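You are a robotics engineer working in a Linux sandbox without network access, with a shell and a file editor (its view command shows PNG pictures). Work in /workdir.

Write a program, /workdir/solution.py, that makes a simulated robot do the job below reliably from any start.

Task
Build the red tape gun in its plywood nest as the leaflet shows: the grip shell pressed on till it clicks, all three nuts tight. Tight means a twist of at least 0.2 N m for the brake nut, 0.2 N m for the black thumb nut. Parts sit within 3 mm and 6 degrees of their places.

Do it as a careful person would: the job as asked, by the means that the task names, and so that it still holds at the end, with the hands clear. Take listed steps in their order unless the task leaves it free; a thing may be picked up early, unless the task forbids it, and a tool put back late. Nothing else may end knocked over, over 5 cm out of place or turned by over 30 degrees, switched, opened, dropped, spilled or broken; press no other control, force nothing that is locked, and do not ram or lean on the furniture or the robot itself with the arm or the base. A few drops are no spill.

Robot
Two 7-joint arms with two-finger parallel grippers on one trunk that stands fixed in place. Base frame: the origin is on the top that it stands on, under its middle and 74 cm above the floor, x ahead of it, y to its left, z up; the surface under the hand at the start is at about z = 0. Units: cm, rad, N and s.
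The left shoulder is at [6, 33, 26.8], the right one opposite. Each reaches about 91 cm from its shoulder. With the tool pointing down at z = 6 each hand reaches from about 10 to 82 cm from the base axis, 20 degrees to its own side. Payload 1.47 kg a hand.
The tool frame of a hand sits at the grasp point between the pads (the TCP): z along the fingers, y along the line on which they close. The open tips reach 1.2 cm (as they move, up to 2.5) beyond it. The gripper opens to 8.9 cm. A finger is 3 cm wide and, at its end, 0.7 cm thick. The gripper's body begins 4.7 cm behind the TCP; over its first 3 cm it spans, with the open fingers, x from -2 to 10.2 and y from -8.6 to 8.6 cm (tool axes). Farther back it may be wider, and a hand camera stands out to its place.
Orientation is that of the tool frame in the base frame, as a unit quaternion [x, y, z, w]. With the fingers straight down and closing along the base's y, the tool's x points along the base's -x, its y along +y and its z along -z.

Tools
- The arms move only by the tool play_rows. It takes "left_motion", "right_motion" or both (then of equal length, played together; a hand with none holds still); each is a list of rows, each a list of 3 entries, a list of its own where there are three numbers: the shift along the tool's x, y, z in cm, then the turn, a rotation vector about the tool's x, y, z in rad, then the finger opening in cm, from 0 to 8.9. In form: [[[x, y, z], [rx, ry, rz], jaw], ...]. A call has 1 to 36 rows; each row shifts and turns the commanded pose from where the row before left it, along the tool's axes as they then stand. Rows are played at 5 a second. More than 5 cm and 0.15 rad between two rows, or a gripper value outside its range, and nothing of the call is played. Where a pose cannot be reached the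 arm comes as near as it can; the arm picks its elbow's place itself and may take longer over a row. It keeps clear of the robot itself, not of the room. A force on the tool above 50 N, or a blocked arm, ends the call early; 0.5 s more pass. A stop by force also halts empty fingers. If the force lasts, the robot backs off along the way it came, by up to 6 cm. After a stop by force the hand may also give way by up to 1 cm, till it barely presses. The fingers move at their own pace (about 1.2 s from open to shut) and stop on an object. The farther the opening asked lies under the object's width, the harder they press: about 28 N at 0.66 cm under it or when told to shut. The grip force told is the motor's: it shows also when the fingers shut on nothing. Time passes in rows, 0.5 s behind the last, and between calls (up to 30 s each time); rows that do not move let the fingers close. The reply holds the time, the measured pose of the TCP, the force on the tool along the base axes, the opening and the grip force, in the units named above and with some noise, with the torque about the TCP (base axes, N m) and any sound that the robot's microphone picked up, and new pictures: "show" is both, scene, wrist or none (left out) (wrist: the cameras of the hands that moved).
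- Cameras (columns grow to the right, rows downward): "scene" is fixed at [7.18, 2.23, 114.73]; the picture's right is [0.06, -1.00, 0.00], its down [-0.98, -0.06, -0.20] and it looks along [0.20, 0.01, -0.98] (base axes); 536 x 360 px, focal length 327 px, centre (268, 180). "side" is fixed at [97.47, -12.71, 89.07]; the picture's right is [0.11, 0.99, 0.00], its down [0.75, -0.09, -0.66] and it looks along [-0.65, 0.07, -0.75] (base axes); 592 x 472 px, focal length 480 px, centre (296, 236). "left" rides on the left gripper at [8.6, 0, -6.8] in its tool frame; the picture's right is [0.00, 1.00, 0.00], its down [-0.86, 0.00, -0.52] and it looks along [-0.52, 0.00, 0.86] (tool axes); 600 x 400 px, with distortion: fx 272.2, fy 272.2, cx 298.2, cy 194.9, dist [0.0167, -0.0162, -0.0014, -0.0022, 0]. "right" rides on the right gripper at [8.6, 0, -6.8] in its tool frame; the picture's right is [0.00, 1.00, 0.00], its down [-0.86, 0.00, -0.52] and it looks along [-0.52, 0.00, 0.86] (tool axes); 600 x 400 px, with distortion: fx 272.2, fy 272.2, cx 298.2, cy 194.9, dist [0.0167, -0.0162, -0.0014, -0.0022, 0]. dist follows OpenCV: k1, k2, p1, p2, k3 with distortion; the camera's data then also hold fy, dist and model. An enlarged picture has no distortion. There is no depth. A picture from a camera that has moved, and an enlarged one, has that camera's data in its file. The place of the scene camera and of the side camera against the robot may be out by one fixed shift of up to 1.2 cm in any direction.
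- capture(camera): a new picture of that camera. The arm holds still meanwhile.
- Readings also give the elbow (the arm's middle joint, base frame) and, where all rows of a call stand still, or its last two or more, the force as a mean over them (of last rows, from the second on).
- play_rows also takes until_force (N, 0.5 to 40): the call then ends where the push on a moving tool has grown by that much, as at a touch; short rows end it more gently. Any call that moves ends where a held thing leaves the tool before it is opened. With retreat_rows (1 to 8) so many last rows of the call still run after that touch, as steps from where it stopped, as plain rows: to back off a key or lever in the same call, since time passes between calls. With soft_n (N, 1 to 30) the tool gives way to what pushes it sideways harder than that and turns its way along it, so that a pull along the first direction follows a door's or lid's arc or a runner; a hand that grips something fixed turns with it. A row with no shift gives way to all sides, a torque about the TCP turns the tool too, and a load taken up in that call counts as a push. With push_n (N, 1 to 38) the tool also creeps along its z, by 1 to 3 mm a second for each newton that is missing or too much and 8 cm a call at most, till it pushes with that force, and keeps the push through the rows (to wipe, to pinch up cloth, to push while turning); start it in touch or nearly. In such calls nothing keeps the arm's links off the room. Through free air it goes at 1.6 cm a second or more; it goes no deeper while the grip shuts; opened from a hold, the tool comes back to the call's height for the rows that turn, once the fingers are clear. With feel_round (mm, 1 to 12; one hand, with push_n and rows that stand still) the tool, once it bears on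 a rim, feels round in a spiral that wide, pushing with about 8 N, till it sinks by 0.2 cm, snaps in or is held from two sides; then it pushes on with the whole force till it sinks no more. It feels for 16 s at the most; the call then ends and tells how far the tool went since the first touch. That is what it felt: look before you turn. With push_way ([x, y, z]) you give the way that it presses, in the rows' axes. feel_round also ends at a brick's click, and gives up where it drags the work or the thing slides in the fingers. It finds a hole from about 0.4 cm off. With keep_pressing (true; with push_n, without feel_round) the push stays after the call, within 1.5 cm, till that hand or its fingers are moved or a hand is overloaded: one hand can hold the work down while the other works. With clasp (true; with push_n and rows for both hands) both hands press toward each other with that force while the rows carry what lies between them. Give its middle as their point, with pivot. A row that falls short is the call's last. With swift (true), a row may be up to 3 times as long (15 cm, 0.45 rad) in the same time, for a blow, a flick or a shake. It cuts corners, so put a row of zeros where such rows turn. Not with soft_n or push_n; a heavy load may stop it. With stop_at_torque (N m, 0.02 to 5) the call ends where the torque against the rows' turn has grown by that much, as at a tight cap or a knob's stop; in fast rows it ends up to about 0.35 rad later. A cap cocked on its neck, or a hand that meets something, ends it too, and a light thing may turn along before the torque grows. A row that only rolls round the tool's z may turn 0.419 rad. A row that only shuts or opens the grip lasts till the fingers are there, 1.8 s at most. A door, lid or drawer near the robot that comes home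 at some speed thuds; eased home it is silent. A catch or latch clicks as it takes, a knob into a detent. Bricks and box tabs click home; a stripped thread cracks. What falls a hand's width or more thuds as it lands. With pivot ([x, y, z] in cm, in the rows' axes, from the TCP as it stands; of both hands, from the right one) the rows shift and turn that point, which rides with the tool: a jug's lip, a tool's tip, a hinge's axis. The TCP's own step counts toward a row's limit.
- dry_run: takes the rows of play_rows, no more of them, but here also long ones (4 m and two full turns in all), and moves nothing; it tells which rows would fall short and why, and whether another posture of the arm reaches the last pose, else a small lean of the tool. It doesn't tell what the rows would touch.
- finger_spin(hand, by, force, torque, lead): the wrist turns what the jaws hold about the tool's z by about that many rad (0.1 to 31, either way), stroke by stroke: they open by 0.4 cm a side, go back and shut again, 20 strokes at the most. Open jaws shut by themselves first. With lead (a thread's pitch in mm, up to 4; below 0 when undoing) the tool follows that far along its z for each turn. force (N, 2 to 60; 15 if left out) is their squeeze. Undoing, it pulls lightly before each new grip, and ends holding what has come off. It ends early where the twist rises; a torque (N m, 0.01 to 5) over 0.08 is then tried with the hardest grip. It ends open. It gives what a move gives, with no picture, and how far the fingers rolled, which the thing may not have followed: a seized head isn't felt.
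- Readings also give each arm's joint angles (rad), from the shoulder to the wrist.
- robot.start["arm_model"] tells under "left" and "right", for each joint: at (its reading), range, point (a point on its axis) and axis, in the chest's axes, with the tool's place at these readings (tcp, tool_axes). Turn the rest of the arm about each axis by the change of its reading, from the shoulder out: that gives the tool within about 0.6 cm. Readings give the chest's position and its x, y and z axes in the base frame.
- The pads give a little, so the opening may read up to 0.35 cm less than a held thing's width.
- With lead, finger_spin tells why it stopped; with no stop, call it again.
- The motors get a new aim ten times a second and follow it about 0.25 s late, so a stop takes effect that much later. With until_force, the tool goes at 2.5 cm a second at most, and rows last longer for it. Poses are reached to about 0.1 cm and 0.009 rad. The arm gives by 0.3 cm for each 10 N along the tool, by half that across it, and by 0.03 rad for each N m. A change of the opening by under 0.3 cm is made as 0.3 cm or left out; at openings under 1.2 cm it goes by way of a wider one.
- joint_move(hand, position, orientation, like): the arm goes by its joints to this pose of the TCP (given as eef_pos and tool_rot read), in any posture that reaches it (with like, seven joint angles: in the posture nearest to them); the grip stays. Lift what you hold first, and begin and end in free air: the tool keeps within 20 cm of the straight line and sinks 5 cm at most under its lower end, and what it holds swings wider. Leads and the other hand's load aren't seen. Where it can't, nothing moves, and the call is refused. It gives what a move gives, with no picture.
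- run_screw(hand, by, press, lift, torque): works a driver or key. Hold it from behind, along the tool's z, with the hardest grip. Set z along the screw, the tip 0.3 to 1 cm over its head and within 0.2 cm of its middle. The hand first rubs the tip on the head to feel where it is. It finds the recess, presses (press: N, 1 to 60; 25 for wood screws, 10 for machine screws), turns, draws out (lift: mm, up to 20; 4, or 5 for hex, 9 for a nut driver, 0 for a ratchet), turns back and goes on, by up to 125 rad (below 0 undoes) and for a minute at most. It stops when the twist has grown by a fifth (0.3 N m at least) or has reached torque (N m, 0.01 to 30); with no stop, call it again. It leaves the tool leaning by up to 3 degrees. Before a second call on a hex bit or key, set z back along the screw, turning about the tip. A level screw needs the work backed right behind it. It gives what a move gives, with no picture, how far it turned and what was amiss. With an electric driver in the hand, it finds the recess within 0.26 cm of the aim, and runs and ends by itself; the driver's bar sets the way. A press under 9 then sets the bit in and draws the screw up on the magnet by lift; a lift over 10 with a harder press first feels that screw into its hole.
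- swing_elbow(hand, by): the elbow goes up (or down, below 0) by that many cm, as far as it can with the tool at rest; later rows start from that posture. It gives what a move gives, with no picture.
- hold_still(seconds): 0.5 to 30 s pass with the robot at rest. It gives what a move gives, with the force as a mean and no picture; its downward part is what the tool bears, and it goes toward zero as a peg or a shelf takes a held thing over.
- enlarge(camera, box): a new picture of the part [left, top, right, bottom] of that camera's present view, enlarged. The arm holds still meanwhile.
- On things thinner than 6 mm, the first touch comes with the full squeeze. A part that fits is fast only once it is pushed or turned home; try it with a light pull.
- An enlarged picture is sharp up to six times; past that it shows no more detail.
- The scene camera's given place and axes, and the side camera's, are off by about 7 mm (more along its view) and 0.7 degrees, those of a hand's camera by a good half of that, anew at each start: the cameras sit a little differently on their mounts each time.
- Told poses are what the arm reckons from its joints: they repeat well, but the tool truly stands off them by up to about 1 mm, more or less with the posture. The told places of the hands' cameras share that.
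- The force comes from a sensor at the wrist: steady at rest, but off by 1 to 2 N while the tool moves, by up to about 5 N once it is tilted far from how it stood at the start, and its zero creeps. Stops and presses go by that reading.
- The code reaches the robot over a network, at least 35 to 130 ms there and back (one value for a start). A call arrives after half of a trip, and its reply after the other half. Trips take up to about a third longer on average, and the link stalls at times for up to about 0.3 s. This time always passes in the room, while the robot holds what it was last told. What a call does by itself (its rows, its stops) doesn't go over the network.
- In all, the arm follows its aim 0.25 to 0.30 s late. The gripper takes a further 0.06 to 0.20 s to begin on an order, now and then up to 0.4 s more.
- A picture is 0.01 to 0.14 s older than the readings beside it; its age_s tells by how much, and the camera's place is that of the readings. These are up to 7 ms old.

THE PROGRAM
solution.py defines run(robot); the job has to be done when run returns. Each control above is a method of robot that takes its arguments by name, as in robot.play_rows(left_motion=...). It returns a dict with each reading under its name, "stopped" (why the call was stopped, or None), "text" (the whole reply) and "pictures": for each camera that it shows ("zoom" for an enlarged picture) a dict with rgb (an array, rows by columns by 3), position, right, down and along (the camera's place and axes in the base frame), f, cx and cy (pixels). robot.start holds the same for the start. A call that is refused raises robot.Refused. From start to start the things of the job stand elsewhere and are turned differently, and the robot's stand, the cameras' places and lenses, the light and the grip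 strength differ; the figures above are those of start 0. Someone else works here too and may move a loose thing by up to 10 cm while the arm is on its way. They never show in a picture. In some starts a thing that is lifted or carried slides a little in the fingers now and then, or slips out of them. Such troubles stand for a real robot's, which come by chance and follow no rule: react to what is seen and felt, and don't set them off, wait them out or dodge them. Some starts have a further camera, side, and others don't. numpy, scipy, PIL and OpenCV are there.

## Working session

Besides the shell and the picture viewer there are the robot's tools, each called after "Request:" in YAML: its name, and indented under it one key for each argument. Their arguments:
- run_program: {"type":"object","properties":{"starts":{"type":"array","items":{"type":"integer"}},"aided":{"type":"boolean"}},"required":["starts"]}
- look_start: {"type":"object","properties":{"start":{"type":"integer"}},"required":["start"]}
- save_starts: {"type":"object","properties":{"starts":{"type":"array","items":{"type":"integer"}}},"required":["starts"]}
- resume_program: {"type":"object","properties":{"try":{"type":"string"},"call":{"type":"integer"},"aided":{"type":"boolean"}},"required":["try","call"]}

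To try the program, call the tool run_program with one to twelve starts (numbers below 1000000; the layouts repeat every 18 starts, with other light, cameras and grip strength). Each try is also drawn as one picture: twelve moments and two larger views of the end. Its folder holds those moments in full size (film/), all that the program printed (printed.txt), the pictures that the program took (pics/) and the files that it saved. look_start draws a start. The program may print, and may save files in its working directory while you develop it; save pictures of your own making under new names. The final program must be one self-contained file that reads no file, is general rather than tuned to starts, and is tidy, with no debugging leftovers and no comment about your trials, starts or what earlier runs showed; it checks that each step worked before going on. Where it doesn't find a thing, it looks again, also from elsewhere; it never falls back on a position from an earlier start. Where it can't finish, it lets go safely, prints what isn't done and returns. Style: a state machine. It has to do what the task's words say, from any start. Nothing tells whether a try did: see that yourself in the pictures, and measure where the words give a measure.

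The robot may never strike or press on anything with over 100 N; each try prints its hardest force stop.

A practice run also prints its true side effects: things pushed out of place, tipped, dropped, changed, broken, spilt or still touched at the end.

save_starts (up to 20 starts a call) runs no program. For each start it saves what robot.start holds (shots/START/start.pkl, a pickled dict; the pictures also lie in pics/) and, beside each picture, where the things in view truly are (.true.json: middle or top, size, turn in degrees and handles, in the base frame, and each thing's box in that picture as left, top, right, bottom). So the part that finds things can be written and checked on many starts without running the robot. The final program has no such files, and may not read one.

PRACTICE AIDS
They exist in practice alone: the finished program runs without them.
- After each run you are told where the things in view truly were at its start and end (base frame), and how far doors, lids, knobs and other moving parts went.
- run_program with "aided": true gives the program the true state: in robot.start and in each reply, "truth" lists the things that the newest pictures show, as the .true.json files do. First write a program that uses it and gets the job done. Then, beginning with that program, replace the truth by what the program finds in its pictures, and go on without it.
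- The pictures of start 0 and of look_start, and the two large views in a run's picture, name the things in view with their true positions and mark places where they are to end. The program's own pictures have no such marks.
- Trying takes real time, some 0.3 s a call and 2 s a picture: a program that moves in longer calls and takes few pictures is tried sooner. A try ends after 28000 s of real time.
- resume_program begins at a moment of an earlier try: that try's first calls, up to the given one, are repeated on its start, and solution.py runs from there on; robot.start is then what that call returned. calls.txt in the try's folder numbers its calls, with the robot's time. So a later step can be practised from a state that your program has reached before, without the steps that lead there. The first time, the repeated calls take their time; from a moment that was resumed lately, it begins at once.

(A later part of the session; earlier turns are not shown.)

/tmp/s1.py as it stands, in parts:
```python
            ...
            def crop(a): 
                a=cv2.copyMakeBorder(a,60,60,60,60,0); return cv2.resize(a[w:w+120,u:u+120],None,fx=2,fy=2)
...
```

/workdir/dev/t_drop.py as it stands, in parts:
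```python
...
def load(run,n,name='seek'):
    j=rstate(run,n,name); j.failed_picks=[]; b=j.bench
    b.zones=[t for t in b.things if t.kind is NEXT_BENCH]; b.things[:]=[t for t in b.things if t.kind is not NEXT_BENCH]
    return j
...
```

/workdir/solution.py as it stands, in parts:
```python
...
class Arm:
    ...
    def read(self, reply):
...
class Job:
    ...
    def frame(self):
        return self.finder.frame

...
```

```bash
cd /workdir; cat dev/src/30_view.py dev/src/35_fit.py dev/src/37_search.py
```

```text
# ---------------------------------------------------------------- pictures and edge fitting

REDNESS = np.array([1.0, -1.5, 0.5])
DIRECTIONS = 8


def in_sight(points, eye, things):
    """Which points are not behind one of the things, as seen from eye."""
    seen = np.ones(len(points), bool)
    rays = unit(points - eye)
    for thing in things:
        near = seen & (np.linalg.norm(np.cross(rays, thing.centre - eye), axis=1) < thing.kind.radius)
        if near.any():
            back = inverse(thing.where)
            seen[near] = ~thing.kind.shape.hides(place(back, points[near]), place(back, eye))
    return seen


def contrast(layer, width):
    """In percent, how far each pixel lies above the mean of a square of this width."""
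    return np.round(100 * (layer - cv2.blur(layer, (width, width)))).astype(np.int8)


def direction_of(normals):
    return np.round(np.arctan2(normals[:, 1], normals[:, 0]) * DIRECTIONS / math.pi).astype(int) % DIRECTIONS


class View:
    """An undistorted picture, the pose of its camera, and the hand and things that may stand in its way."""

    def __init__(self, picture, camera, hand, things):
        self.camera, self.hand, self.things = camera, hand, things
        self.focal = picture["f"]
        self.centre = np.array([picture["cx"], picture["cy"]]) - 0.5
        self.rgb = cv2.GaussianBlur(picture["rgb"].astype(np.float32), (0, 0), 0.9)
        sharp = self.rgb - 0.6 * cv2.GaussianBlur(self.rgb, (0, 0), 2.5)
        self.slopes = (cv2.Sobel(sharp, -1, 1, 0, scale=0.125), cv2.Sobel(sharp, -1, 0, 1, scale=0.125))
        self.noise = max(0.2, float(np.median(np.linalg.norm(self.slopes[0][::3, ::3], axis=2))))
        self.responses = {}

    def tints(self):
        """Per pixel: the hue, the saturation and the brightness against the grey table."""
        logs = np.log(self.rgb + 8.0)
        chroma = np.stack([logs[..., 0] - logs[..., 2], 2 * logs[..., 1] - logs[..., 0] - logs[..., 2]], -1)
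        chroma *= np.float32([1.0, 0.577])
        grey = np.linalg.norm(chroma, axis=2) < 0.25
        if grey.any():
            chroma -= np.median(chroma[grey], axis=0)
        light = logs.mean(2)
        hue = (np.arctan2(chroma[..., 1], chroma[..., 0]) + 1.5) % FULL_TURN - 1.5
        return hue, np.linalg.norm(chroma, axis=2), light - np.median(light)

    def edge_field(self):
        """Per pixel: an edge's strength (0 to 1), and that times the cosine and sine of twice its direction."""
        uu, uv, vv = ((a * b).sum(2) for a, b in itertools.combinations_with_replacement(self.slopes, 2))
        return np.array([uu + vv, uu - vv, 2 * uv]) / (uu + vv + (3 * self.noise) ** 2)

    def unexplained(self, floor, skip=None):
        """Per pixel: 0 where a known thing shows, else 1; of things no higher than floor, only the rims count."""
        mask = np.ones(self.rgb.shape[:2], np.float32)
        for thing in (self.hand, *self.things):
            for hull in thing.kind.shape.hulls if thing.kind is not skip else ():
                points = place(thing.where, hull)
                outline = cv2.convexHull(np.clip(self.project(points), -5000, 5000).astype(np.int32))
                cv2.polylines(mask, [outline], True, 0.0, 7)
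                if points[:, 2].max() > floor:
                    cv2.fillConvexPoly(mask, outline, 0.0)
        return mask

    def edge_layers(self, size, mask=1.0):
        """For each direction, per pixel: how much more than round about there is such an edge within size (px)."""
        _, cosine, sine = self.edge_field * mask
        disc = cv2.getStructuringElement(cv2.MORPH_ELLIPSE, (2 * size - 1, 2 * size - 1))
        return np.array([contrast(cv2.dilate(np.maximum(0, cosine * math.cos(angle) + sine * math.sin(angle)) ** 2,
                                             disc), 6 * size + 9)
                         for angle in np.arange(DIRECTIONS) * FULL_TURN / DIRECTIONS])

    def edge_response(self, pixels, normals, tolerance):
        """How well edges of these normals show within tolerance (px) of the pixels."""
        size = max(1, round(tolerance))
        if size not in self.responses:
            self.responses[size] = np.pad(self.edge_layers(size), ((0, 0), (1, 1), (1, 1)))
        layers = self.responses[size]
        index = np.clip(pixels + 1.5, 0, np.array(layers.shape[:0:-1]) - 1).astype(int)
        return layers[direction_of(normals), index[..., 1], index[..., 0]] * np.float32(0.01)

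    def project(self, points):
        local = place(inverse(self.camera), points)
        return self.centre + self.focal * local[..., :2] / np.maximum(local[..., 2:], 0.5)

    def pixels_per_cm(self, point):
        return self.focal / max(1.0, float(place(inverse(self.camera), point)[2]))

    def contains(self, pixels, border=3):
        height, width = self.rgb.shape[:2]
        return ((pixels >= border) & (pixels < [width - border, height - border])).all(-1)

    def sees(self, points, skip=None):
        """Which points are in the picture and not behind anything other than the shape skip."""
        seen = self.contains(self.project(points))
        blockers = [thing for thing in (self.hand, *self.things) if thing.kind.shape is not skip]
        seen[seen] = in_sight(points[seen], self.camera[:3, 3], blockers)
        return seen

    def visible_edges(self, shape, where, blocked=True):
        """The shape's edge points that show (own frame), their pixels, picture normals and red marks."""
        eye = place(inverse(where), self.camera[:3, 3])
        points, tangents, red = shape.edges(eye)
        keep = ~shape.hides(points, eye)
        if blocked:
            keep &= self.sees(place(where, points), skip=shape)
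        points, tangents = points[keep], tangents[keep]
        pixels = self.project(place(where, points))
        along = unit(self.project(place(where, points + 0.01 * tangents)) - pixels)
        return points, pixels, along[:, ::-1] * [1, -1], red[keep]

    def sample(self, image, pixels):
        pixels = pixels.astype(np.float32)
        return cv2.remap(image, pixels[..., 0], pixels[..., 1], cv2.INTER_LINEAR,
                         borderMode=cv2.BORDER_REPLICATE)

    def edges_across(self, pixels, normals, red, reach, count=4):
        """The strongest picture edges along each normal: their offsets (px) and strengths (0 to 1)."""
        steps = np.arange(-math.ceil(reach) - 1, math.ceil(reach) + 2)
        line = pixels[:, None] + steps[:, None] * normals[:, None]
        aside = 1.5 * (normals[:, ::-1] * [1, -1])[:, None]
        du, dv = (sum(self.sample(slope, line + k * aside) for k in (-1, 0, 1)) / 3 for slope in self.slopes)
        nu, nv = normals[:, 0, None, None], normals[:, 1, None, None]
        rise = du * nu + dv * nv
        across = np.linalg.norm(rise, axis=2)
        level = across - np.linalg.norm(du * nv - dv * nu, axis=2)
        across[red] = level[red] = rise[red] @ REDNESS
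        before, here, after = across[:, :-2], across[:, 1:-1], across[:, 2:]
        level = np.where((here >= before) & (here > after), level[:, 1:-1], 0.0)
        level = np.where(level > np.maximum(self.noise, 0.12 * level.max(1, keepdims=True)), level, 0.0)
        offsets = steps[1:-1] + 0.5 * (before - after) / np.minimum(before - 2 * here + after, -1e-6)
        best = np.argsort(-level, axis=1)[:, :count]
        level = np.take_along_axis(level, best, 1)
        offsets = np.where(level > 0, np.take_along_axis(offsets, best, 1), 1e3)
        return offsets, level ** 2 / (level ** 2 + (3 * self.noise) ** 2)


class Match:
    """A shape's edges paired with the picture edges near them in one view."""

    def __init__(self, view, shape, where, reach):
        self.view = view
        self.points, self.pixels, self.normals, red = view.visible_edges(shape, where)
        self.scale = view.pixels_per_cm(place(where, shape.corners.mean(0)))
        if len(self.points):
            self.offsets, self.strengths = view.edges_across(self.pixels, self.normals, red,
                                                             max(3.0, reach * self.scale))

    def moved(self, where):
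        """How far (px) each edge point has gone along its normal with the shape at where."""
        return ((self.view.project(place(where, self.points)) - self.pixels) * self.normals).sum(1)

    def errors(self, moved, blur):
        """The offset of the likeliest picture edge of each point, and how far it is trusted."""
        misses = self.offsets - moved[:, None]
        trust = self.strengths / (1 + (misses / max(1.0, blur * self.scale)) ** 2) ** 2
        best = trust.argmax(1)[:, None]
        return np.take_along_axis(misses, best, 1)[:, 0], np.take_along_axis(trust, best, 1)[:, 0]


def adjust(views, shape, locate, spread, blurs, first=0.0):
    """Fit parameters (expected to be zero within spread) to a shape's edges in the views.

    locate(values, index) sets the camera of view index, if that is unknown too, and gives the shape's pose.
    The blurs (cm) tell from round to round how far off an edge may be. The second result is the share of
    the shape's edges that the pictures bear out.
    """
    spread = np.asarray(spread, float)
    values, nudges = first + np.zeros(len(spread)), 1e-5 * np.eye(len(spread))
    trusts = []
    for blur in blurs:
        matches = [Match(view, shape, locate(values, index), 3 * blur) for index, view in enumerate(views)]
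        seen = [(index, match) for index, match in enumerate(matches) if len(match.points)]
        slopes = {index: np.array([match.moved(locate(values + nudge, index)) for nudge in nudges]).T / 1e-5
                  for index, match in seen}
        step = np.zeros(len(spread))
        for _ in range(4):
            normal, pull, trusts = np.diag(spread ** -2), -values / spread ** 2, []
            for index, match in seen:
                moved = slopes[index] @ step
                miss, trust = match.errors(moved, blur)
                weight = trust / max(1.5, blur * match.scale) ** 2
                normal += slopes[index].T @ (weight[:, None] * slopes[index])
                pull += slopes[index].T @ (weight * (miss + moved))
                trusts.extend(trust)
            step = np.linalg.solve(normal, pull)
        values += step
    return values, float(np.sum(trusts)) / (len(trusts) + 15)


def fit(kind, where, views, spread, blurs, axes=None):
    """A thing's pose fitted to the views, and its score. It shifts along and turns about axes, or else its middle."""
    pivot = shift(*place(where, kind.middle)) if axes is None else axes
    within = inverse(pivot) @ where
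    values, score = adjust(views, kind.shape, lambda values, _: pivot @ twist(values) @ within, spread, blurs)
    return pivot @ twist(values) @ within, score


# ---------------------------------------------------------------- searching the views for a kind of thing

SEED_CELL, SAMPLES = 0.4, 60
STANDING = (0.3, 0.3, 0.03, 0.003, 0.003, 0.1)
LOOSE = (0.4, 0.4, 0.4, 0.15, 0.15, 0.15)
SETTLING = (0.25, 0.15, 0.09, 0.07)


def best_first(trials):
    return sorted(trials, key=lambda trial: -trial[0])


def seeds_for(kind, views, area, count):
    """The spots of the area (its two corners) where the views best show an unknown thing of the kind's colour.

    A thing has edges in several directions, unlike a shadow's border or the rim of the table.
    """
    xs, ys = (np.arange(low, high, SEED_CELL) for low, high in zip(*area))
    heights = kind.perch + 0.3 + kind.middle[2] * np.array((0.2, 1.0, 2.0) if kind.middle[2] > 2.0 else (1.0,))
    grids = np.stack(np.broadcast_arrays(xs[:, None], ys, heights[:, None, None]), -1)
    totals, weights = np.zeros(grids.shape[:3]), np.full(grids.shape[:3], 0.3)
    spread = max(0.6, 0.45 * kind.radius) / SEED_CELL
    for view in views:
        free = view.unexplained(0.0 if kind is BOARD else NEST_TOP)
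        layers = np.dstack([np.ones_like(free), kind.colour.likeness(view), *view.edge_field]) * free[..., None]
        layers = cv2.blur(layers, (5, 5))
        for pixels, total, weight in zip(view.project(grids), totals, weights):
            samples = view.sample(layers, pixels) * view.contains(pixels)[..., None]
            seen, colour, edges, cosine, sine = cv2.GaussianBlur(samples, (0, 0), spread).transpose(2, 0, 1)
            total += np.sqrt(np.maximum(0.0, colour * (edges - np.hypot(cosine, sine) - 0.1 * seen)))
            weight += seen
    grid, level, seeds = grids[0], (totals / weights).max(0), []
    while len(seeds) < count and level.max() > 0.02:
        seeds.append(grid.reshape(-1, 3)[level.argmax()] * [1, 1, 0])
        level[np.linalg.norm((grid - seeds[-1])[..., :2], axis=2) < max(2.2, kind.radius)] = 0.0
    return seeds


def best_pose(kind, rest, views, seed, reach, cell, yaws=None):
    """The best of the poses on a grid round seed, as (score, pose); rest is the pose at the origin."""
    steps = np.arange(-reach, reach + cell / 2, cell)
    offsets = np.array([(x, y, 0.0) for x in steps for y in steps])
    if yaws is None:
        period = kind.period if lean(rest) < 0.01 else FULL_TURN
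        yaws = np.linspace(0, period, max(1, math.ceil(period * kind.radius / (1.5 * cell))), endpoint=False)
    best = (-1.0, None)
    for yaw in yaws:
        where = shift(*seed) @ turn(z=yaw) @ rest
        total, weight = np.zeros(len(offsets)), 30
        for view in views:
            points, _, normals, _ = view.visible_edges(kind.shape, where)
            pick = np.linspace(0, len(points) - 1, min(len(points), 90)).astype(int)
            if len(pick) > 10:
                tolerance = 0.7 * cell * view.pixels_per_cm(seed)
                pixels = view.project(place(where, points[pick]) + offsets[:, None])
                total += view.edge_response(pixels, normals[pick], tolerance).sum(1)
                weight += len(pick)
        if total.max() / weight > best[0]:
            best = (total.max() / weight, shift(*offsets[total.argmax()]) @ where)
    return best


def has_its_colour(kind, where, views):
    """Whether as much of a thing's outline is filled with its kind's colour as should be."""
    points = place(where, kind.shape.inside)
    shares = [view.sample(kind.colour.likeness(view), view.project(points[view.sees(points, kind.shape)])[None])
              for view in views if view.sees(points, kind.shape).any()]
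    return bool(shares) and kind.colour.share[0] <= np.mean(np.hstack(shares)) <= kind.colour.share[1]


def upright_fits(kind, views, seed, floors, reach):
    """Fits, as (score, pose), of a kind that stands on one of the floors within reach of seed."""
    cell = 0.05 * kind.radius + 0.11
    trials = (best_pose(kind, kind.resting(UPRIGHT, floor), views, seed, reach, cell) for floor in floors)
    return [fit(kind, where, views, STANDING, (cell, 0.6 * cell, 0.09, 0.07))[::-1]
            for score, where in trials if score > 0.1]


@functools.lru_cache(maxsize=None)
def attitudes_of(kind):
    """Rotations on a grid over all the ways in which a kind can lie, and how far below its middle it then reaches."""
    step, most, turns = min(0.45, 1.1 / kind.radius), math.pi / (1 + kind.two_way), []
    for tilt in np.linspace(0.0, most, math.ceil(most / step) + 1):
        yaws = np.linspace(0.0, FULL_TURN, max(1, math.ceil(FULL_TURN * math.sin(tilt) / step)), endpoint=False)
        spins = np.linspace(0.0, kind.period, max(1, round(kind.period / step)), endpoint=False)
        turns += [(turn(z=yaw) @ turn(x=tilt) @ turn(z=spin))[:3, :3] for yaw in yaws for spin in spins]
    return [(rotation, ((kind.middle - kind.shape.corners) @ rotation[2]).max()) for rotation in turns]


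@functools.lru_cache(maxsize=None)
def template(kind, direction):
    """From a kind's middle: edge points that show from this direction, a step along each edge, and inner points."""
    eye = kind.middle + 30.0 * unit(direction)
    points, tangents, _ = kind.shape.edges(eye)
    seen = np.flatnonzero(~kind.shape.hides(points, eye))
    seen = seen[np.linspace(0, len(seen) - 1, SAMPLES).astype(int)]
    points = [points[seen], points[seen] + 0.01 * tangents[seen], kind.shape.inside[:SAMPLES // 3]]
    return np.vstack(points) - kind.middle


class Scan:
    """How well one view shows the edges and the colour of a kind, for many places of its middle at once."""

    def __init__(self, kind, view, middles, cell):
        self.kind, self.view, self.middle = kind, view, middles.mean(0)
        self.stride = size = max(1, round(0.7 * cell * view.pixels_per_cm(self.middle)))
        free = view.unexplained(NEST_TOP, skip=LEAFLET)
        colour = cv2.blur(kind.colour.likeness(view) * free, (size, size))
        layers = np.vstack([view.edge_layers(size, free), [contrast(colour, 8 * size + 9)]])
        layers, margin = layers[:, ::size, ::size], math.ceil(3.0 * kind.radius / cell)
        spots = np.round(view.project(middles) / size).astype(int)[:, ::-1]
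        spots = np.clip(spots, -margin, np.array(layers.shape[1:]) + margin)
        layers = np.pad(layers, ((0, 0), *2 * [(2 * margin, 2 * margin + 1)]))
        self.windows = np.lib.stride_tricks.sliding_window_view(layers, np.ptp(spots, axis=0) + 1, (1, 2))
        self.spots, self.corner, self.margin = tuple((spots - spots.min(0)).T), spots.min(0) + 2 * margin, margin

    def votes(self, rotation):
        toward = unit((self.view.camera[:3, 3] - self.middle) @ rotation)
        points = template(self.kind, tuple(np.round(5 * toward).astype(int)))
        pixels = self.view.project(self.middle + points @ rotation.T) - self.view.project(self.middle)
        edge, ahead, inner = np.split(pixels, [SAMPLES, 2 * SAMPLES])
        layers = np.r_[direction_of((ahead - edge)[:, ::-1] * [1, -1]), np.full(len(inner), DIRECTIONS)]
        steps = np.clip(np.round(np.vstack([edge, inner]) / self.stride), -self.margin, self.margin).astype(int)
        rows, columns = (self.corner + steps[:, ::-1]).T
        return self.windows[layers, rows, columns].sum(0, dtype=np.int16)[self.spots]


def tumbled_fits(kind, views, centre, reach):
    """Fits, as (score, pose), of a kind that lies or leans anyhow, its middle within reach (x, y, z) of centre."""
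    cell, trials = 0.07 * kind.radius + 0.15, []
    middles = centre + np.array(list(itertools.product(*(np.arange(-half, half + cell / 2, cell) for half in reach))))
    scans = [Scan(kind, view, middles, cell) for view in views]
    for rotation, depth in attitudes_of(kind) if scans else ():
        votes = sum(scan.votes(rotation) for scan in scans) * (middles[:, 2] > depth - 0.5)
        for _ in range(3):
            best = votes.argmax()
            trials.append((votes[best], pose(rotation, middles[best] - rotation @ kind.middle)))
            if len(attitudes_of(kind)) > 1000:
                break
            votes[np.linalg.norm(middles - middles[best], axis=1) < 2.5 * cell] = 0
    fits = [fit(kind, where, views, LOOSE, (0.4, 0.25, 0.15))[::-1] for _, where in best_first(trials)[:45]]
    fits = [fit(kind, where, views, LOOSE, SETTLING)[::-1] for _, where in best_first(fits)[:15]]
    for _, where in best_first(fits)[:1]:
        fits += [fit(kind, other, views, LOOSE, SETTLING)[::-1] for other in kind.turned_over(where)]
    return fits


def calibrate(views, frame, mount):
    """The camera's true mount and the frame's pose that fit views from several sides, and the fit's score."""
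    targets = []
    for view in views:
        _, where = best_pose(FRAME, turn(z=heading(frame)), [view], frame[:3, 3], 2.5, 0.3, (-0.03, 0.0, 0.03))
        where, _ = fit(FRAME, frame if where is None else where, [view], [1, 1, 1, 0.02, 0.02, 0.03],
                       (0.4, 0.25, 0.15, 0.08))
        targets.append(view.project(place(where, FRAME.shape.corners)))
    spread = np.array([1.0, 1.0, 0.03, 0.002, 0.002, 0.05, 0.6, 0.6, 0.6, 0.012, 0.012, 0.012])

    def locate(values, index):
        views[index].camera = views[index].hand.where @ mount @ twist(values[6:])
        return frame @ twist(values[:6])

    def misses(values):
        corners = [place(locate(values, index), FRAME.shape.corners) for index in range(len(views))]
        pixels = [view.project(points) - target for view, points, target in zip(views, corners, targets)]
        return np.r_[np.ravel(pixels) / 10, values / spread]

    first = least_squares(misses, np.zeros(12), loss="soft_l1", x_scale=spread).x
    values, score = adjust(views, FRAME.shape, locate, spread, (0.15, 0.08, 0.05, 0.03), first)
    return mount @ twist(values[6:]), frame @ twist(values[:6]), score
```

```bash
cd /workdir; cat dev/src/55_grasp.py; grep -n "finger_spin" runs/033_start40/calls.txt | head -4 | cut -c1-300; head -c 600 runs/033_start40/calls.txt
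```

```text
# ---------------------------------------------------------------- where the hand takes a part, and where it lets go

SLOPES = ((0.0,), (0.3, -0.3), (0.45, -0.45), (0.8, -0.8), (0.6, -0.6), (1.0, -1.0))
STEEPEST = 1.02
RELEASE_PLAY = 0.7
THIN_MARGIN = -0.1
MOST_DROP, MOST_DROP_ON_TABLE = 2.4, 0.5
TIPS_AT = 1.3
LEDGES = {BOARD: (BOARD_OUTLINE, BOARD_TOP), NEST: (NEST_OUTLINE, NEST_TOP)}
STANDS, RIGHTS_ITSELF, LIES_ON_SIDE, LIES_ANYHOW = range(4)
HAND_ATTITUDES = np.array([(turn(x=roll) @ turn(y=pitch) @ UPSIDE_DOWN)[:3, :3] for roll in np.linspace(-0.8, 0.8, 17)
                           for pitch in np.linspace(-1.01, 1.01, 35)])


@dataclass
class Pick:
    """A grip, tilted about the pads' line and set aside along their width; hold is the part's pose in the tool."""
    grip: Grip
    tilt: float
    aside: float
    tool: np.ndarray
    hold: np.ndarray

    @property
    def opening(self):
        return min(OPEN, self.grip.width + self.grip.play)

    @property
    def is_firm(self):
        return self.overlap > min(1.0, 0.6 * np.ptp(self.grip.bearing))

    @property
    def overlap(self):
        """How long a stretch of the part both pads bear on; a staggered grip twists it off their rims."""
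        line = np.outer(np.arange(*self.grip.bearing, 0.02), UP)
        points = place(self.hold @ self.grip.axes, [line + (side * self.grip.stagger, 0, 0) for side in (-0.5, 0.5)])
        behind_tips = fingertip(self.grip.width) - points[..., 2]
        from_rim = np.min([1.5 - np.abs(points[..., 0]), behind_tips, 3.7 - behind_tips], axis=0)
        return 0.02 * (from_rim > 0.1 + 0.4 * abs(self.grip.stagger)).sum(1).min()


@dataclass
class Landing:
    """A part's pose at rest, and how far above it the fingers have to let go."""
    where: np.ndarray
    drop: float


def grasp_of(grip, tilt=0.0, aside=0.0):
    """The tool's pose in the part's axes."""
    return grip.axes @ turn(y=tilt) @ shift(aside, 0.0, grip.depth - fingertip(grip.width))


def is_likely_in_reach(arm, tool):
    """Whether the arm can be expected to take a pose; it keeps off its feet as if the fingers were wide open."""
    if math.pi - lean(tool) > STEEPEST or abs(arm.polar(tool)[3]) > 2.85 or arm.discomfort(tool) > 1.0:
        return False
    hand = place(tool, gripper(OPEN).shape.skin)[:, :2]
    return all(np.linalg.norm(hand - arm.shoulder * [1, side], axis=1).min() > FOOT_RADIUS + 0.3 for side in (1, -1))


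def least_lift(bench, arm, tool, opening, margin, most, skip=()):
    """How far the hand has to stay above this pose to keep the margin there and on its way up, or None."""
    lift = 0.0
    while lift <= most:
        short = margin - bench.room(arm, backed_off(tool, lift), opening, skip)
        if short <= 0.0:
            above = (bench.room(arm, backed_off(tool, lift + rise), opening, skip) for rise in (1.0, 2.5, 5.0, 9.0))
            return lift if all(room >= margin for room in above) else None
        lift += max(0.04, short)
    return None


def strain(bench, arm, tool, opening, skip=()):
    """What speaks against a pose of the hand: a wound-up or straight wrist, a hard reach, and things close by."""
    tight = 0.6 - min(0.6, bench.room(arm, backed_off(tool, 0.6), opening, skip))
    wrist = 0.15 * arm.polar(tool)[3] ** 2 + 4.0 * max(0.0, LEAST_BEND - arm.bend(tool))
    return wrist + 3.5 * arm.discomfort(tool) + 6.0 * tight


def plan_pick(bench, arm, part, where, grip, tilt, aside, caution=1.0):
    """The pick of a part at where that is as deep as the things round it allow; None if that is too shallow.

    A part that is thin or lies on its side needs the tips right down on what it lies on.
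    """
    tool = where @ grasp_of(grip, tilt, aside)
    pick = Pick(grip, tilt, aside, tool, inverse(tool) @ where)
    if not is_likely_in_reach(arm, backed_off(tool, 1.0)):
        return None
    margin = THIN_MARGIN if np.ptp(grip.bearing) < THIN else 0.12 * caution
    most = part.corners[:, 2].max() - Thing(gripper(round(grip.width, 1)), tool).corners[:, 2].min()
    for opening, skip in ((pick.opening, ()), (grip.width, (part,))):
        lift = least_lift(bench, arm, pick.tool, opening, margin, most, skip)
        if lift is None:
            return None
        pick.tool, most = backed_off(pick.tool, lift), most - lift
    pick.hold = inverse(pick.tool) @ where
    if margin > 0.0 and abs(where[2, 2]) < 0.5 and pick.overlap < 1.2:
        pick.tool = backed_off(pick.tool, -min(margin + 0.04, distance(pick.tool, tool)))
        pick.hold = inverse(pick.tool) @ where
    return pick if pick.overlap >= caution * min(0.5, 0.5 * np.ptp(grip.bearing)) else None


def picks(bench, arm, part, slopes):
    """The ways in which the arm might take a part with the fingers at one of these slopes, the best first."""
    kind, options = part.kind, []
    poses = [part.where]
    if not kind.period and 0.05 < lean(part.where) < 3.0:
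        poses = [part.where @ turn(z=math.atan2(part.where[2, 1], part.where[2, 0]))]
    if kind.two_way:
        poses.append(kind.turned_over(poses[0])[0])
        poses = [where for where in poses if lean(where) < 2.2]
    for where, grip in itertools.product(poses, kind.grips):
        ups = (where @ grip.axes)[2, :3]
        if abs(ups[1]) > 0.55 or ups[2] > grip.most_upward:
            continue
        for slope, share in itertools.product(slopes, (0.0, 0.5, -0.5, 1.0, -1.0) if grip.slack else (0.0,)):
            pick = plan_pick(bench, arm, part, where, grip, math.atan2(-ups[0], -ups[2]) + slope, share * grip.slack)
            if pick:
                cost = strain(bench, arm, pick.tool, pick.opening, (part,)) + 0.3 * grip.width + 3 * abs(ups[1])
                cost += 2.0 * abs(grip.stagger)
                cost += 1.5 * abs(pick.aside) + 0.3 * np.linalg.norm((grip.axes[:3, 3] - kind.middle)[:2])
                options.append((cost - 2.0 * min(1.5, pick.overlap), pick))
    return [pick for _, pick in sorted(options, key=lambda option: option[0])]


def landings(bench, arm, part, grip, hold, rests, most_drop):
    """The rests in which the arm might leave a part that it holds in this way, the best first."""
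    opening, options = min(OPEN, grip.width + RELEASE_PLAY), []
    for where in rests:
        tool = where @ inverse(hold)
        if is_likely_in_reach(arm, tool):
            drop = least_lift(bench, arm, tool, opening, 0.17, most_drop, (part,))
            if drop is not None:
                cost = drop + strain(bench, arm, backed_off(tool, drop), opening, (part,))
                options.append((cost, Landing(where, drop)))
    return [landing for _, landing in sorted(options, key=lambda option: option[0])]


def turned_alike(kind, where):
    """The poses that look like this one."""
    period = kind.period if kind.period > 1.0 else FULL_TURN / 24
    return [where @ turn(z=angle) for angle in np.arange(0.0, FULL_TURN - 0.01, period)]


def table_rest(kind, grip, hold):
    """The best way to leave a part that is held in this way on the table: its grade, and the pose at the origin."""
    attitudes = np.array([np.eye(3), *(HAND_ATTITUDES @ hold[:3, :3])])
    ups = attitudes[:, 2]
    leans = np.arccos(np.clip(ups[:, 2], -1.0, 1.0))
    further = unit(ups * [1, 1, 0]) * np.sin(leans + 0.4)[:, None] + np.outer(np.cos(leans + 0.4), UP)
    heights, further_heights = (((kind.middle - kind.shape.corners) @ way.T).max(0) for way in (ups, further))
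    hand = Thing(gripper(round(min(OPEN, grip.width + RELEASE_PLAY), 1)), inverse(hold))
    drops = np.maximum(0.0, 0.2 - heights - ((hand.corners - kind.middle) @ ups.T).min(0))
    is_on_side = np.abs(leans - math.pi / 2) < 0.3
    grades = np.select([leans < 0.01, (leans < 1.25) & (further_heights > heights), is_on_side],
                       [STANDS, RIGHTS_ITSELF, LIES_ON_SIDE], LIES_ANYHOW)
    is_awkward = (drops > MOST_DROP_ON_TABLE) | (-ups @ hold[2, :3] < math.cos(STEEPEST))
    best = np.argmin(100 * is_awkward + 20 * grades + heights + drops)
    return grades[best], kind.resting(attitudes[best])


def rests_on_edges(rest, ledge):
    """The poses in which a lying blade has only its top end on a board, and the move by which it tips off from there.

    It then leans on the edge with its foot on the table, so that there is room under it for the pads.
    """
    outline, top = LEDGES[ledge.kind]
    level, rests = shift(TIPS_AT) @ turn(z=math.pi - math.atan2(rest[1, 2], rest[0, 2])) @ rest, []
    for a, b in zip(outline, np.roll(outline, -1, 0)):
        edge = ledge.where @ shift(*a, top) @ turn(z=math.atan2(a[0] - b[0], b[1] - a[1]))
        rests += [edge @ shift(y=along) @ level for along in np.arange(4.0, np.linalg.norm(b - a) - 3.9, 2.5)]
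    return rests, inverse(level) @ turn(y=math.asin(top / level[0, 3])) @ level


def can_be_stood_up(bench, kind, where):
    """Whether one firm pick would do to get a part from this pose on to its foot."""
    return any(pick.is_firm and arm.bend(pick.tool) > 0.0 and table_rest(kind, pick.grip, pick.hold)[0] == STANDS
               for slopes in SLOPES[1:4] for arm in bench.arms
               for pick in picks(bench, arm, Thing(kind, where), slopes))


def settled(part):
    """A leaning part's pose once it has come down on the side that is lowest."""
    ups = part.where[2, :3]
    axis = np.abs(ups).argmax()
    level = turn(*np.cross(np.sign(ups[axis]) * part.where[:3, axis], UP)) @ part.where
    return shift(*part.centre[:2]) @ part.kind.resting(level, part.corners[:, 2].min())


def drags(bench, part):
    """Ways to draw a part into the open with the shut fingers on its top, the best first: (arm, first pose, move)."""
    tips, options = shift(*part.centre[:2], part.corners[:, 2].max()), []
    tools = [tips @ turn(z=toward) @ turn(x=math.pi) @ turn(y=tilt) @ shift(z=-fingertip(0.0))
             for tilt in (0.0, 0.4, -0.4) for toward in np.arange(12) * FULL_TURN / 12]
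    with bench.without(part):
        for length, way in itertools.product((3, 6, 9), ring((0, 0), 1.0, 12)):
            moves = [shift(*(along * way)) for along in range(length + 1)]
            passing = [Thing(part.kind, shift(z=0.3) @ move @ part.where) for move in moves[1:]]
            if min(map(bench.clearance, passing)) < -0.05:
                continue
            last = Thing(part.kind, moves[-2] @ settled(part))
            cost = length + 4.0 * min(arm.discomfort(moves[-1] @ tools[0]) for arm in bench.arms)
            cost += 10.0 * (bench.clearance(Thing(part.kind, shift(z=0.4) @ last.where)) < 0.0)
            cost += 10.0 * (not any(picks(bench, arm, last, SLOPES[0]) for arm in bench.arms))
            for arm in bench.arms:
                clear = (tool for tool in sorted(tools, key=arm.discomfort) if all(
                    is_likely_in_reach(arm, move @ tool) and bench.room(arm, move @ tool, 0.0) > 0.1 for move in moves))
                options += [(cost + strain(bench, arm, tool, 0.0), arm, tool, moves[-1])
                            for tool in itertools.islice(clear, 3)]
    return [option[1:] for option in sorted(options, key=lambda option: option[0])]
498:498 1088.0 s finger_spin
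500:500 1151.4 s finger_spin
502:502 1187.0 s finger_spin
504:504 1216.3 s finger_spin
1 1.5 s play_rows
2 2.6 s play_rows
3 2.9 s dry_run
4 8.6 s play_rows
5 8.7 s dry_run
6 16.6 s play_rows
7 20.3 s play_rows
8 20.4 s enlarge
9 23.7 s dry_run
10 26.0 s play_rows
11 26.2 s enlarge
12 26.3 s dry_run
13 34.2 s play_rows
14 35.3 s play_rows
15 35.4 s enlarge
16 35.6 s dry_run
17 39.1 s play_rows
18 39.2 s enlarge
19 39.4 s dry_run
20 42.9 s play_rows
21 43.1 s enlarge
22 43.4 s dry_run
23 47.0 s play_rows
24 47.2 s enlarge
25 48.0 s dry_run
26 53.4 s play_rows
27 53.7 s dry_run
28 59.0 s play_rows
29 59.1 s enlarge
30 59.3 s dry_run
31 62.8 s play_rows
32 62.9 s enlarge
33 63.1 s 
```

```bash
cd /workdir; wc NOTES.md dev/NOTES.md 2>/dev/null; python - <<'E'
import pickle
for s in (47,53,38,40):
    f=open(f'runs/033_start{s}/log.pkl','rb'); L=[]
    try:
        while 1: L.append(pickle.load(f))
    except EOFError: pass
    if len(L)==1: L=L[0]
    print(s,len(L),type(L[0]), (list(L[0].keys()) if isinstance(L[0],dict) else [type(x) for x in L[0]]))
E
```

```text
  37 1018 6615 NOTES.md
  37 1018 6615 total
NOTES.md:35:run 030 (resume, torque): 28N grip slips on tight nut; finger_spin up to .54 Nm strips nothing; each further call gains 2-6 deg -> add 2nd stroke at .45. replay of 765 calls took 1 h. Real in-hand slides are only downward/tilt (dev/t_slides.py). De
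47 761 <class 'tuple'> [<class 'str'>, <class 'dict'>, <class 'dict'>]
53 1082 <class 'tuple'> [<class 'str'>, <class 'dict'>, <class 'dict'>]
38 947 <class 'tuple'> [<class 'str'>, <class 'dict'>, <class 'dict'>]
40 804 <class 'tuple'> [<class 'str'>, <class 'dict'>, <class 'dict'>]
```

```bash
cd /workdir; python - <<'E'
import pickle
for s in (47,53,38,40):
    f=open(f'runs/033_start{s}/log.pkl','rb'); L=[]
    try:
        while 1: L.append(pickle.load(f))
    except EOFError: pass
    if len(L)==1: L=L[0]
    print('==',s)
    for i,(n,a,r) in enumerate(L):
        if n=='finger_spin' and (r.get('stopped') or a['by']<5): print(i,a['hand'],a['by'],a['torque'],r.get('fingers rolled'),{k:v for k,v in r.items() if 'twist' in k or 'heard' in k},(r.get('stopped') or '')[:50])
        if r.get('heard'): print(i,n,'HEARD',r['heard'])
    if s==47:
        print([r for n,a,r in L if n=='finger_spin'][-1].get('text','')[:1500])
E
```

```text
== 47
208 play_rows HEARD snap
489 right 20.0 0.32 2.321 {} the twist at the wrist rose to the torque asked fo
491 right 3.0 0.45 1.501 {} the twist at the wrist rose to the torque asked fo
535 right 20.0 0.32 3.595 {} the twist at the wrist rose to the torque asked fo
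537 right 3.0 0.45 0.489 {} the twist at the wrist rose to the torque asked fo
747 right 20.0 0.32 3.595 {} the twist at the wrist rose to the torque asked fo
749 right 3.0 0.45 0.489 {} the twist at the wrist rose to the torque asked fo
t: 1664.1
left_eef_pos: [21.87, 73.85, 36.2]
left_tool_rot: [0.98, -0.198, -0.001, 0.001]
left_force: [0.3, 0.1, -0.2]
left_mean force: [0.52, 0.19, -0.07]
left_torque: [-0.05, 0.07, 0.01]
left_gripper_width: 2.84
left_grip_force: 0.0
left_joint angles: [-0.105, -0.246, -0.953, 1.794, -0.202, 1.496, -1.426]
left_elbow: [1.42, 36.8, 55.99]
right_eef_pos: [31.41, -2.79, 10.3]
right_tool_rot: [0.844, 0.536, 0.001, -0.004]
right_force: [-0.3, -0.2, 1.1]
right_mean force: [-0.15, -0.31, 1.15]
right_torque: [0.03, -0.03, 0.0]
right_gripper_width: 3.92
right_grip_force: 0.1
right_joint angles: [0.44, -0.051, 0.431, 2.494, 0.044, 0.689, -0.293]
right_elbow: [7.99, -29.62, 56.3]
chest position: [-0.01, -0.01, 26.8]
chest axes: [[1.0, 0.0, 0.0], [0.0, 1.0, 0.0], [0.0, 0.0, 1.0]]
fingers rolled: 0.489
strokes: 2
stopped: the twist at the wrist rose to the torque asked for
== 53
426 play_rows HEARD snap
627 play_rows HEARD thud
781 right 20.0 0.32 3.578 {} the twist at the wrist rose to the torque asked fo
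783 right 3.0 0.45 0.489 {} the twist at the wrist rose to the torque asked fo
846 left 20.0 0.32 3.176 {} the twist at the wrist rose to the torque asked fo
848 left 3.0 0.45 0.489 {} the twist at the wrist rose to the torque asked fo
1068 right 20.0 0.32 3.578 {} the twist at the wrist rose to the torque asked fo
1070 right 3.0 0.45 3.002 {} 
== 38
433 play_rows HEARD snap
678 right 20.0 0.32 3.176 {} the twist at the wrist rose to the torque asked fo
680 right 3.0 0.45 2.985 {} 
726 right 20.0 0.32 2.286 {} the twist at the wrist rose to the torque asked fo
728 right 3.0 0.45 0.489 {} the twist at the wrist rose to the torque asked fo
933 right 20.0 0.32 3.56 {} the twist at the wrist rose to the torque asked fo
935 right 3.0 0.45 3.002 {} 
== 40
205 play_rows HEARD snap
502 right 20.0 0.32 3.578 {} the twist at the wrist rose to the torque asked fo
504 right 3.0 0.45 3.002 {} 
575 right 20.0 0.32 3.578 {} the twist at the wrist rose to the torque asked fo
577 right 3.0 0.45 0.489 {} the twist at the wrist rose to the torque asked fo
790 right 20.0 0.32 3.578 {} the twist at the wrist rose to the torque asked fo
792 right 3.0 0.45 3.002 {} 
```

```bash
cd /workdir; python - <<'E'
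p='dev/src/10_geom.py'
s=open(p).read()
head='''"""Build the red tape gun in its nest, in the order of the leaflet.

The hand cameras are calibrated on the gun's frame. Things are found, and followed in the hand, by fitting models of
their edges to the pictures. Each part is picked up, brought over its pin, lowered by touch and checked from two
sides; the grip shell is pressed till it clicks, and the nuts are turned till their twist is reached.
The state machine is the class Job, at the end.
"""
'''
if not s.startswith('"""'): open(p,'w').write(head+s)
E
python dev/build.py; awk 'length>120' solution.py | wc -l; grep -n -E "open\(|pickle|truth|imwrite|print\(" solution.py; cp solution.py dev/final_034.py; md5sum solution.py
```

```text
2374 lines
0
2324:        print(f"Trouble in {state.__name__}: {trouble}")
2362:        print(f"Not done, still to fit: {', '.join(missing)}." if missing else "The tape gun is built.")
2364:            print(f"In doubt: {doubt}.")
8c16fb61e8f353b09d8daf4bff8ea201  solution.py
```

Request:
run_program:
  starts: [100,101,102,103]
  aided: false

```text
start 100: the program ran to its end; ended at 1949 s after 851 calls; force stops 0; side effects: none; picture: runs/034_start100/film.png
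truly, at the start (base frame, cm): brake pad middle [27.5, 28.0, 2.0], turned -90.0 degrees; tape hub middle [20.1, -33.5, 2.0], turned 178.0 degrees; blue tape roll middle [32.8, -28.7, 2.4], turned 126.0 degrees; brake spring middle [47.0, 36.6, 0.6], turned -65.0 degrees; brass washer middle [27.5, 16.2, 2.0], turned -90.0 degrees; tape guide middle [44.3, 9.8, 2.5], turned 105.0 degrees; tape wiper middle [43.9, 28.2, 3.5], turned 60.0 degrees; rubber roller middle [39.0, 35.2, 2.5], turned 101.0 degrees; spacer sleeve middle [24.2, 17.9, 3.6], turned -68.0 degrees; spacer sleeve middle [16.6, 24.1, 2.6], turned 110.0 degrees; side plate middle [48.6, -31.1, 1.4], turned -61.0 degrees; brake nut middle [24.8, -18.8, 0.8], turned -176.0 degrees; black thumb nut middle [41.5, -47.0, 0.8], turned -78.0 degrees; black thumb nut middle [16.1, -3.6, 0.8], turned -166.0 degrees; grip shell middle [16.8, -52.0, 0.9], turned -4.0 degrees; tape gun leaflet middle [58.9, 0.0, 13.3], turned -90.0 degrees
truly, at the end (base frame, cm): brake pad middle [31.4, -12.7, 1.4], turned -120.0 degrees; tape hub middle [31.4, -12.6, 3.6], turned 129.0 degrees; blue tape roll middle [31.3, -12.6, 4.2], turned 156.0 degrees; brake spring middle [31.4, -12.6, 6.2], turned -124.0 degrees; brass washer middle [31.5, -12.7, 7.0], turned -122.0 degrees; tape guide middle [41.2, -9.4, 3.7], turned -90.0 degrees; tape wiper middle [43.1, -16.8, 3.9], turned -90.0 degrees; rubber roller middle [40.6, -11.6, 3.7], turned 56.0 degrees; spacer sleeve middle [39.6, -16.3, 3.8], turned -159.0 degrees; spacer sleeve middle [37.9, -6.5, 3.8], turned -135.0 degrees; side plate middle [40.4, -11.4, 6.5], turned -90.0 degrees; brake nut middle [31.4, -12.7, 7.9], turned 81.0 degrees; black thumb nut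 middle [39.6, -16.4, 7.4], turned -53.0 degrees; black thumb nut middle [37.9, -6.5, 7.5], turned 79.0 degrees; grip shell middle [32.8, -0.2, 3.6], turned 89.0 degrees; short divider middle [28.0, -65.5, 3.9], turned -90.0 degrees
Trouble in lower: the tape guide is not between the fingers
Trouble in carry: the right arm was stopped on its way: stopped in row 4 (right hand): the held thing left the tool; the commanded pose is now the measured one
The tape gun is built.

start 101: the program ran to its end; ended at 1591 s after 678 calls; force stops 0; side effects: none; picture: runs/034_start101/film.png
truly, at the start (base frame, cm): brake pad middle [28.7, 35.6, 2.0], turned -90.0 degrees; tape hub middle [20.9, -14.8, 2.0], turned -102.0 degrees; blue tape roll middle [27.6, -39.1, 2.4], turned -74.0 degrees; brake spring middle [18.0, 24.0, 0.6], turned -23.0 degrees; brass washer middle [28.7, 23.8, 2.0], turned -90.0 degrees; tape guide middle [48.0, 34.1, 3.5], turned -17.0 degrees; tape wiper middle [13.5, 7.8, 2.5], turned -50.0 degrees; rubber roller middle [22.5, 38.3, 2.5], turned -92.0 degrees; spacer sleeve middle [45.7, 44.1, 2.6], turned 108.0 degrees; spacer sleeve middle [33.1, 45.1, 2.6], turned 80.0 degrees; side plate middle [39.9, -23.1, 1.4], turned -122.0 degrees; brake nut middle [18.4, -3.5, 0.8], turned 4.0 degrees; black thumb nut middle [38.9, -38.3, 0.8], turned 15.0 degrees; black thumb nut middle [24.1, -29.0, 0.8], turned 0.0 degrees; grip shell middle [52.8, -39.6, 0.9], turned -25.0 degrees; tape gun leaflet middle [60.5, 8.0, 13.3], turned -90.0 degrees
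truly, at the end (base frame, cm): brake pad middle [31.4, -2.7, 1.4], turned -139.0 degrees; tape hub middle [31.4, -2.6, 3.6], turned -90.0 degrees; blue tape roll middle [31.5, -2.7, 4.2], turned -74.0 degrees; brake spring middle [31.4, -2.7, 6.2], turned 49.0 degrees; brass washer middle [31.5, -2.6, 7.0], turned -122.0 degrees; tape guide middle [41.2, 0.6, 3.7], turned -88.0 degrees; tape wiper middle [43.1, -6.8, 3.9], turned -90.0 degrees; rubber roller middle [40.6, -1.6, 3.7], turned -105.0 degrees; spacer sleeve middle [39.6, -6.3, 3.8], turned 126.0 degrees; spacer sleeve middle [37.9, 3.5, 3.8], turned 21.0 degrees; side plate middle [40.4, -1.4, 6.5], turned -90.0 degrees; brake nut middle [31.4, -2.7, 7.9], turned -40.0 degrees; black thumb nut middle [37.9, 3.5, 7.5], turned 49.0 degrees; black thumb nut middle [39.6, -6.3, 7.4], turned 6.0 degrees; grip shell middle [32.8, 9.8, 3.6], turned 89.0 degrees; brown bulb tray middle [34.0, -80.5, 4.0], turned -90.0 degrees
The tape gun is built.

start 102: the program ran to its end; ended at 1772 s after 780 calls; force stops 0; side effects: none; picture: runs/034_start102/film.png
truly, at the start (base frame, cm): brake pad middle [27.5, 43.0, 2.0], turned -90.0 degrees; tape hub middle [31.7, -12.2, 2.0], turned -53.0 degrees; blue tape roll middle [20.8, -28.8, 2.4], turned 49.0 degrees; brake spring middle [22.9, 15.9, 0.6], turned -105.0 degrees; brass washer middle [27.5, 31.2, 2.0], turned -90.0 degrees; tape guide middle [21.7, 35.4, 2.5], turned 2.0 degrees; tape wiper middle [55.8, 47.3, 2.5], turned 92.0 degrees; rubber roller middle [37.2, 37.7, 3.5], turned 117.0 degrees; spacer sleeve middle [39.4, 31.3, 3.6], turned 151.0 degrees; spacer sleeve middle [36.7, 49.3, 2.6], turned -40.0 degrees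; side plate middle [45.9, -17.8, 1.4], turned -115.0 degrees; brake nut middle [51.1, -38.7, 0.8], turned -26.0 degrees; black thumb nut middle [20.0, 5.3, 0.8], turned 180.0 degrees; black thumb nut middle [14.0, -1.1, 0.8], turned -125.0 degrees; grip shell middle [58.6, -26.6, 0.9], turned 48.0 degrees; tape gun frame middle [36.5, 9.1, 5.0], turned -90.0 degrees
truly, at the end (base frame, cm): brake pad middle [31.4, 2.4, 1.4], turned -167.0 degrees; tape hub middle [31.4, 2.4, 3.6], turned -30.0 degrees; blue tape roll middle [31.4, 2.4, 4.2], turned -147.0 degrees; brake spring middle [31.5, 2.3, 6.2], turned -105.0 degrees; brass washer middle [31.5, 2.3, 7.0], turned -130.0 degrees; tape guide middle [41.1, 5.7, 3.7], turned -90.0 degrees; tape wiper middle [43.1, -1.6, 3.9], turned -90.0 degrees; rubber roller middle [40.7, 3.5, 3.7], turned 56.0 degrees; spacer sleeve middle [37.8, 8.6, 3.8], turned 135.0 degrees; spacer sleeve middle [39.7, -1.3, 3.8], turned 169.0 degrees; side plate middle [40.4, 3.7, 6.5], turned -90.0 degrees; brake nut middle [31.4, 2.4, 7.9], turned 23.0 degrees; black thumb nut middle [37.8, 8.6, 7.5], turned -173.0 degrees; black thumb nut middle [39.6, -1.2, 7.4], turned -116.0 degrees; grip shell middle [32.6, 14.9, 3.6], turned 90.0 degrees; brown bulb tray middle [34.0, -75.5, 4.0], turned -90.0 degrees
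The tape gun is built.

start 103: the program ran to its end; ended at 1638 s after 689 calls; force stops 0; side effects: none; picture: runs/034_start103/film.png
truly, at the start (base frame, cm): brake pad middle [26.7, 27.1, 2.0], turned -88.0 degrees; tape hub middle [14.0, -10.5, 2.0], turned 22.0 degrees; blue tape roll middle [11.7, -48.0, 2.4], turned 169.0 degrees; brake spring middle [23.3, -8.0, 0.6], turned 108.0 degrees; brass washer middle [27.0, 15.3, 2.0], turned -88.0 degrees; tape guide middle [55.2, 25.3, 2.5], turned 52.0 degrees; tape wiper middle [17.7, 9.0, 2.5], turned 27.0 degrees; rubber roller middle [45.9, 37.0, 2.5], turned 0.0 degrees; spacer sleeve middle [39.1, 42.0, 2.6], turned 83.0 degrees; spacer sleeve middle [32.6, 9.1, 1.5], turned -168.0 degrees; side plate middle [46.3, -30.7, 1.4], turned -105.0 degrees; brake nut middle [63.0, -42.6, 0.8], turned 163.0 degrees; black thumb nut middle [56.3, -30.9, 0.8], turned 123.0 degrees; black thumb nut middle [34.3, -26.3, 0.8], turned 69.0 degrees; grip shell middle [37.9, -43.0, 0.9], turned -88.0 degrees; peg board middle [35.1, 21.3, 1.2], turned -88.0 degrees
truly, at the end (base frame, cm): brake pad middle [31.5, -12.7, 1.4], turned -118.0 degrees; tape hub middle [31.5, -12.6, 3.6], turned 37.0 degrees; blue tape roll middle [31.4, -12.6, 4.2], turned -161.0 degrees; brake spring middle [31.4, -12.7, 6.2], turned 63.0 degrees; brass washer middle [31.4, -12.6, 7.0], turned -101.0 degrees; tape guide middle [41.2, -9.3, 3.7], turned -90.0 degrees; tape wiper middle [43.1, -16.6, 3.9], turned -90.0 degrees; rubber roller middle [40.7, -11.5, 3.7], turned -45.0 degrees; spacer sleeve middle [37.8, -6.4, 3.8], turned 38.0 degrees; spacer sleeve middle [39.7, -16.3, 3.8], turned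 127.0 degrees; side plate middle [40.4, -11.3, 6.5], turned -90.0 degrees; brake nut middle [31.5, -12.7, 7.9], turned -157.0 degrees; black thumb nut middle [37.9, -6.4, 7.4], turned 129.0 degrees; black thumb nut middle [39.7, -16.2, 7.4], turned 52.0 degrees; grip shell middle [32.6, -0.2, 3.6], turned 90.0 degrees; short divider middle [28.0, -65.5, 3.9], turned -90.0 degrees
The tape gun is built.
```

```bash
cd /workdir; md5sum solution.py; python - <<'E'
from PIL import Image
ims=[Image.open(f'runs/034_start{s}/film.png').crop((0,600,640,1000)) for s in (100,101,102,103)]
o=Image.new('RGB',(1280,800))
for i,m in enumerate(ims): o.paste(m,(640*(i%2),400*(i//2)))
o.save('/tmp/ends.png')
E
```

```text
8c16fb61e8f353b09d8daf4bff8ea201  solution.py
```

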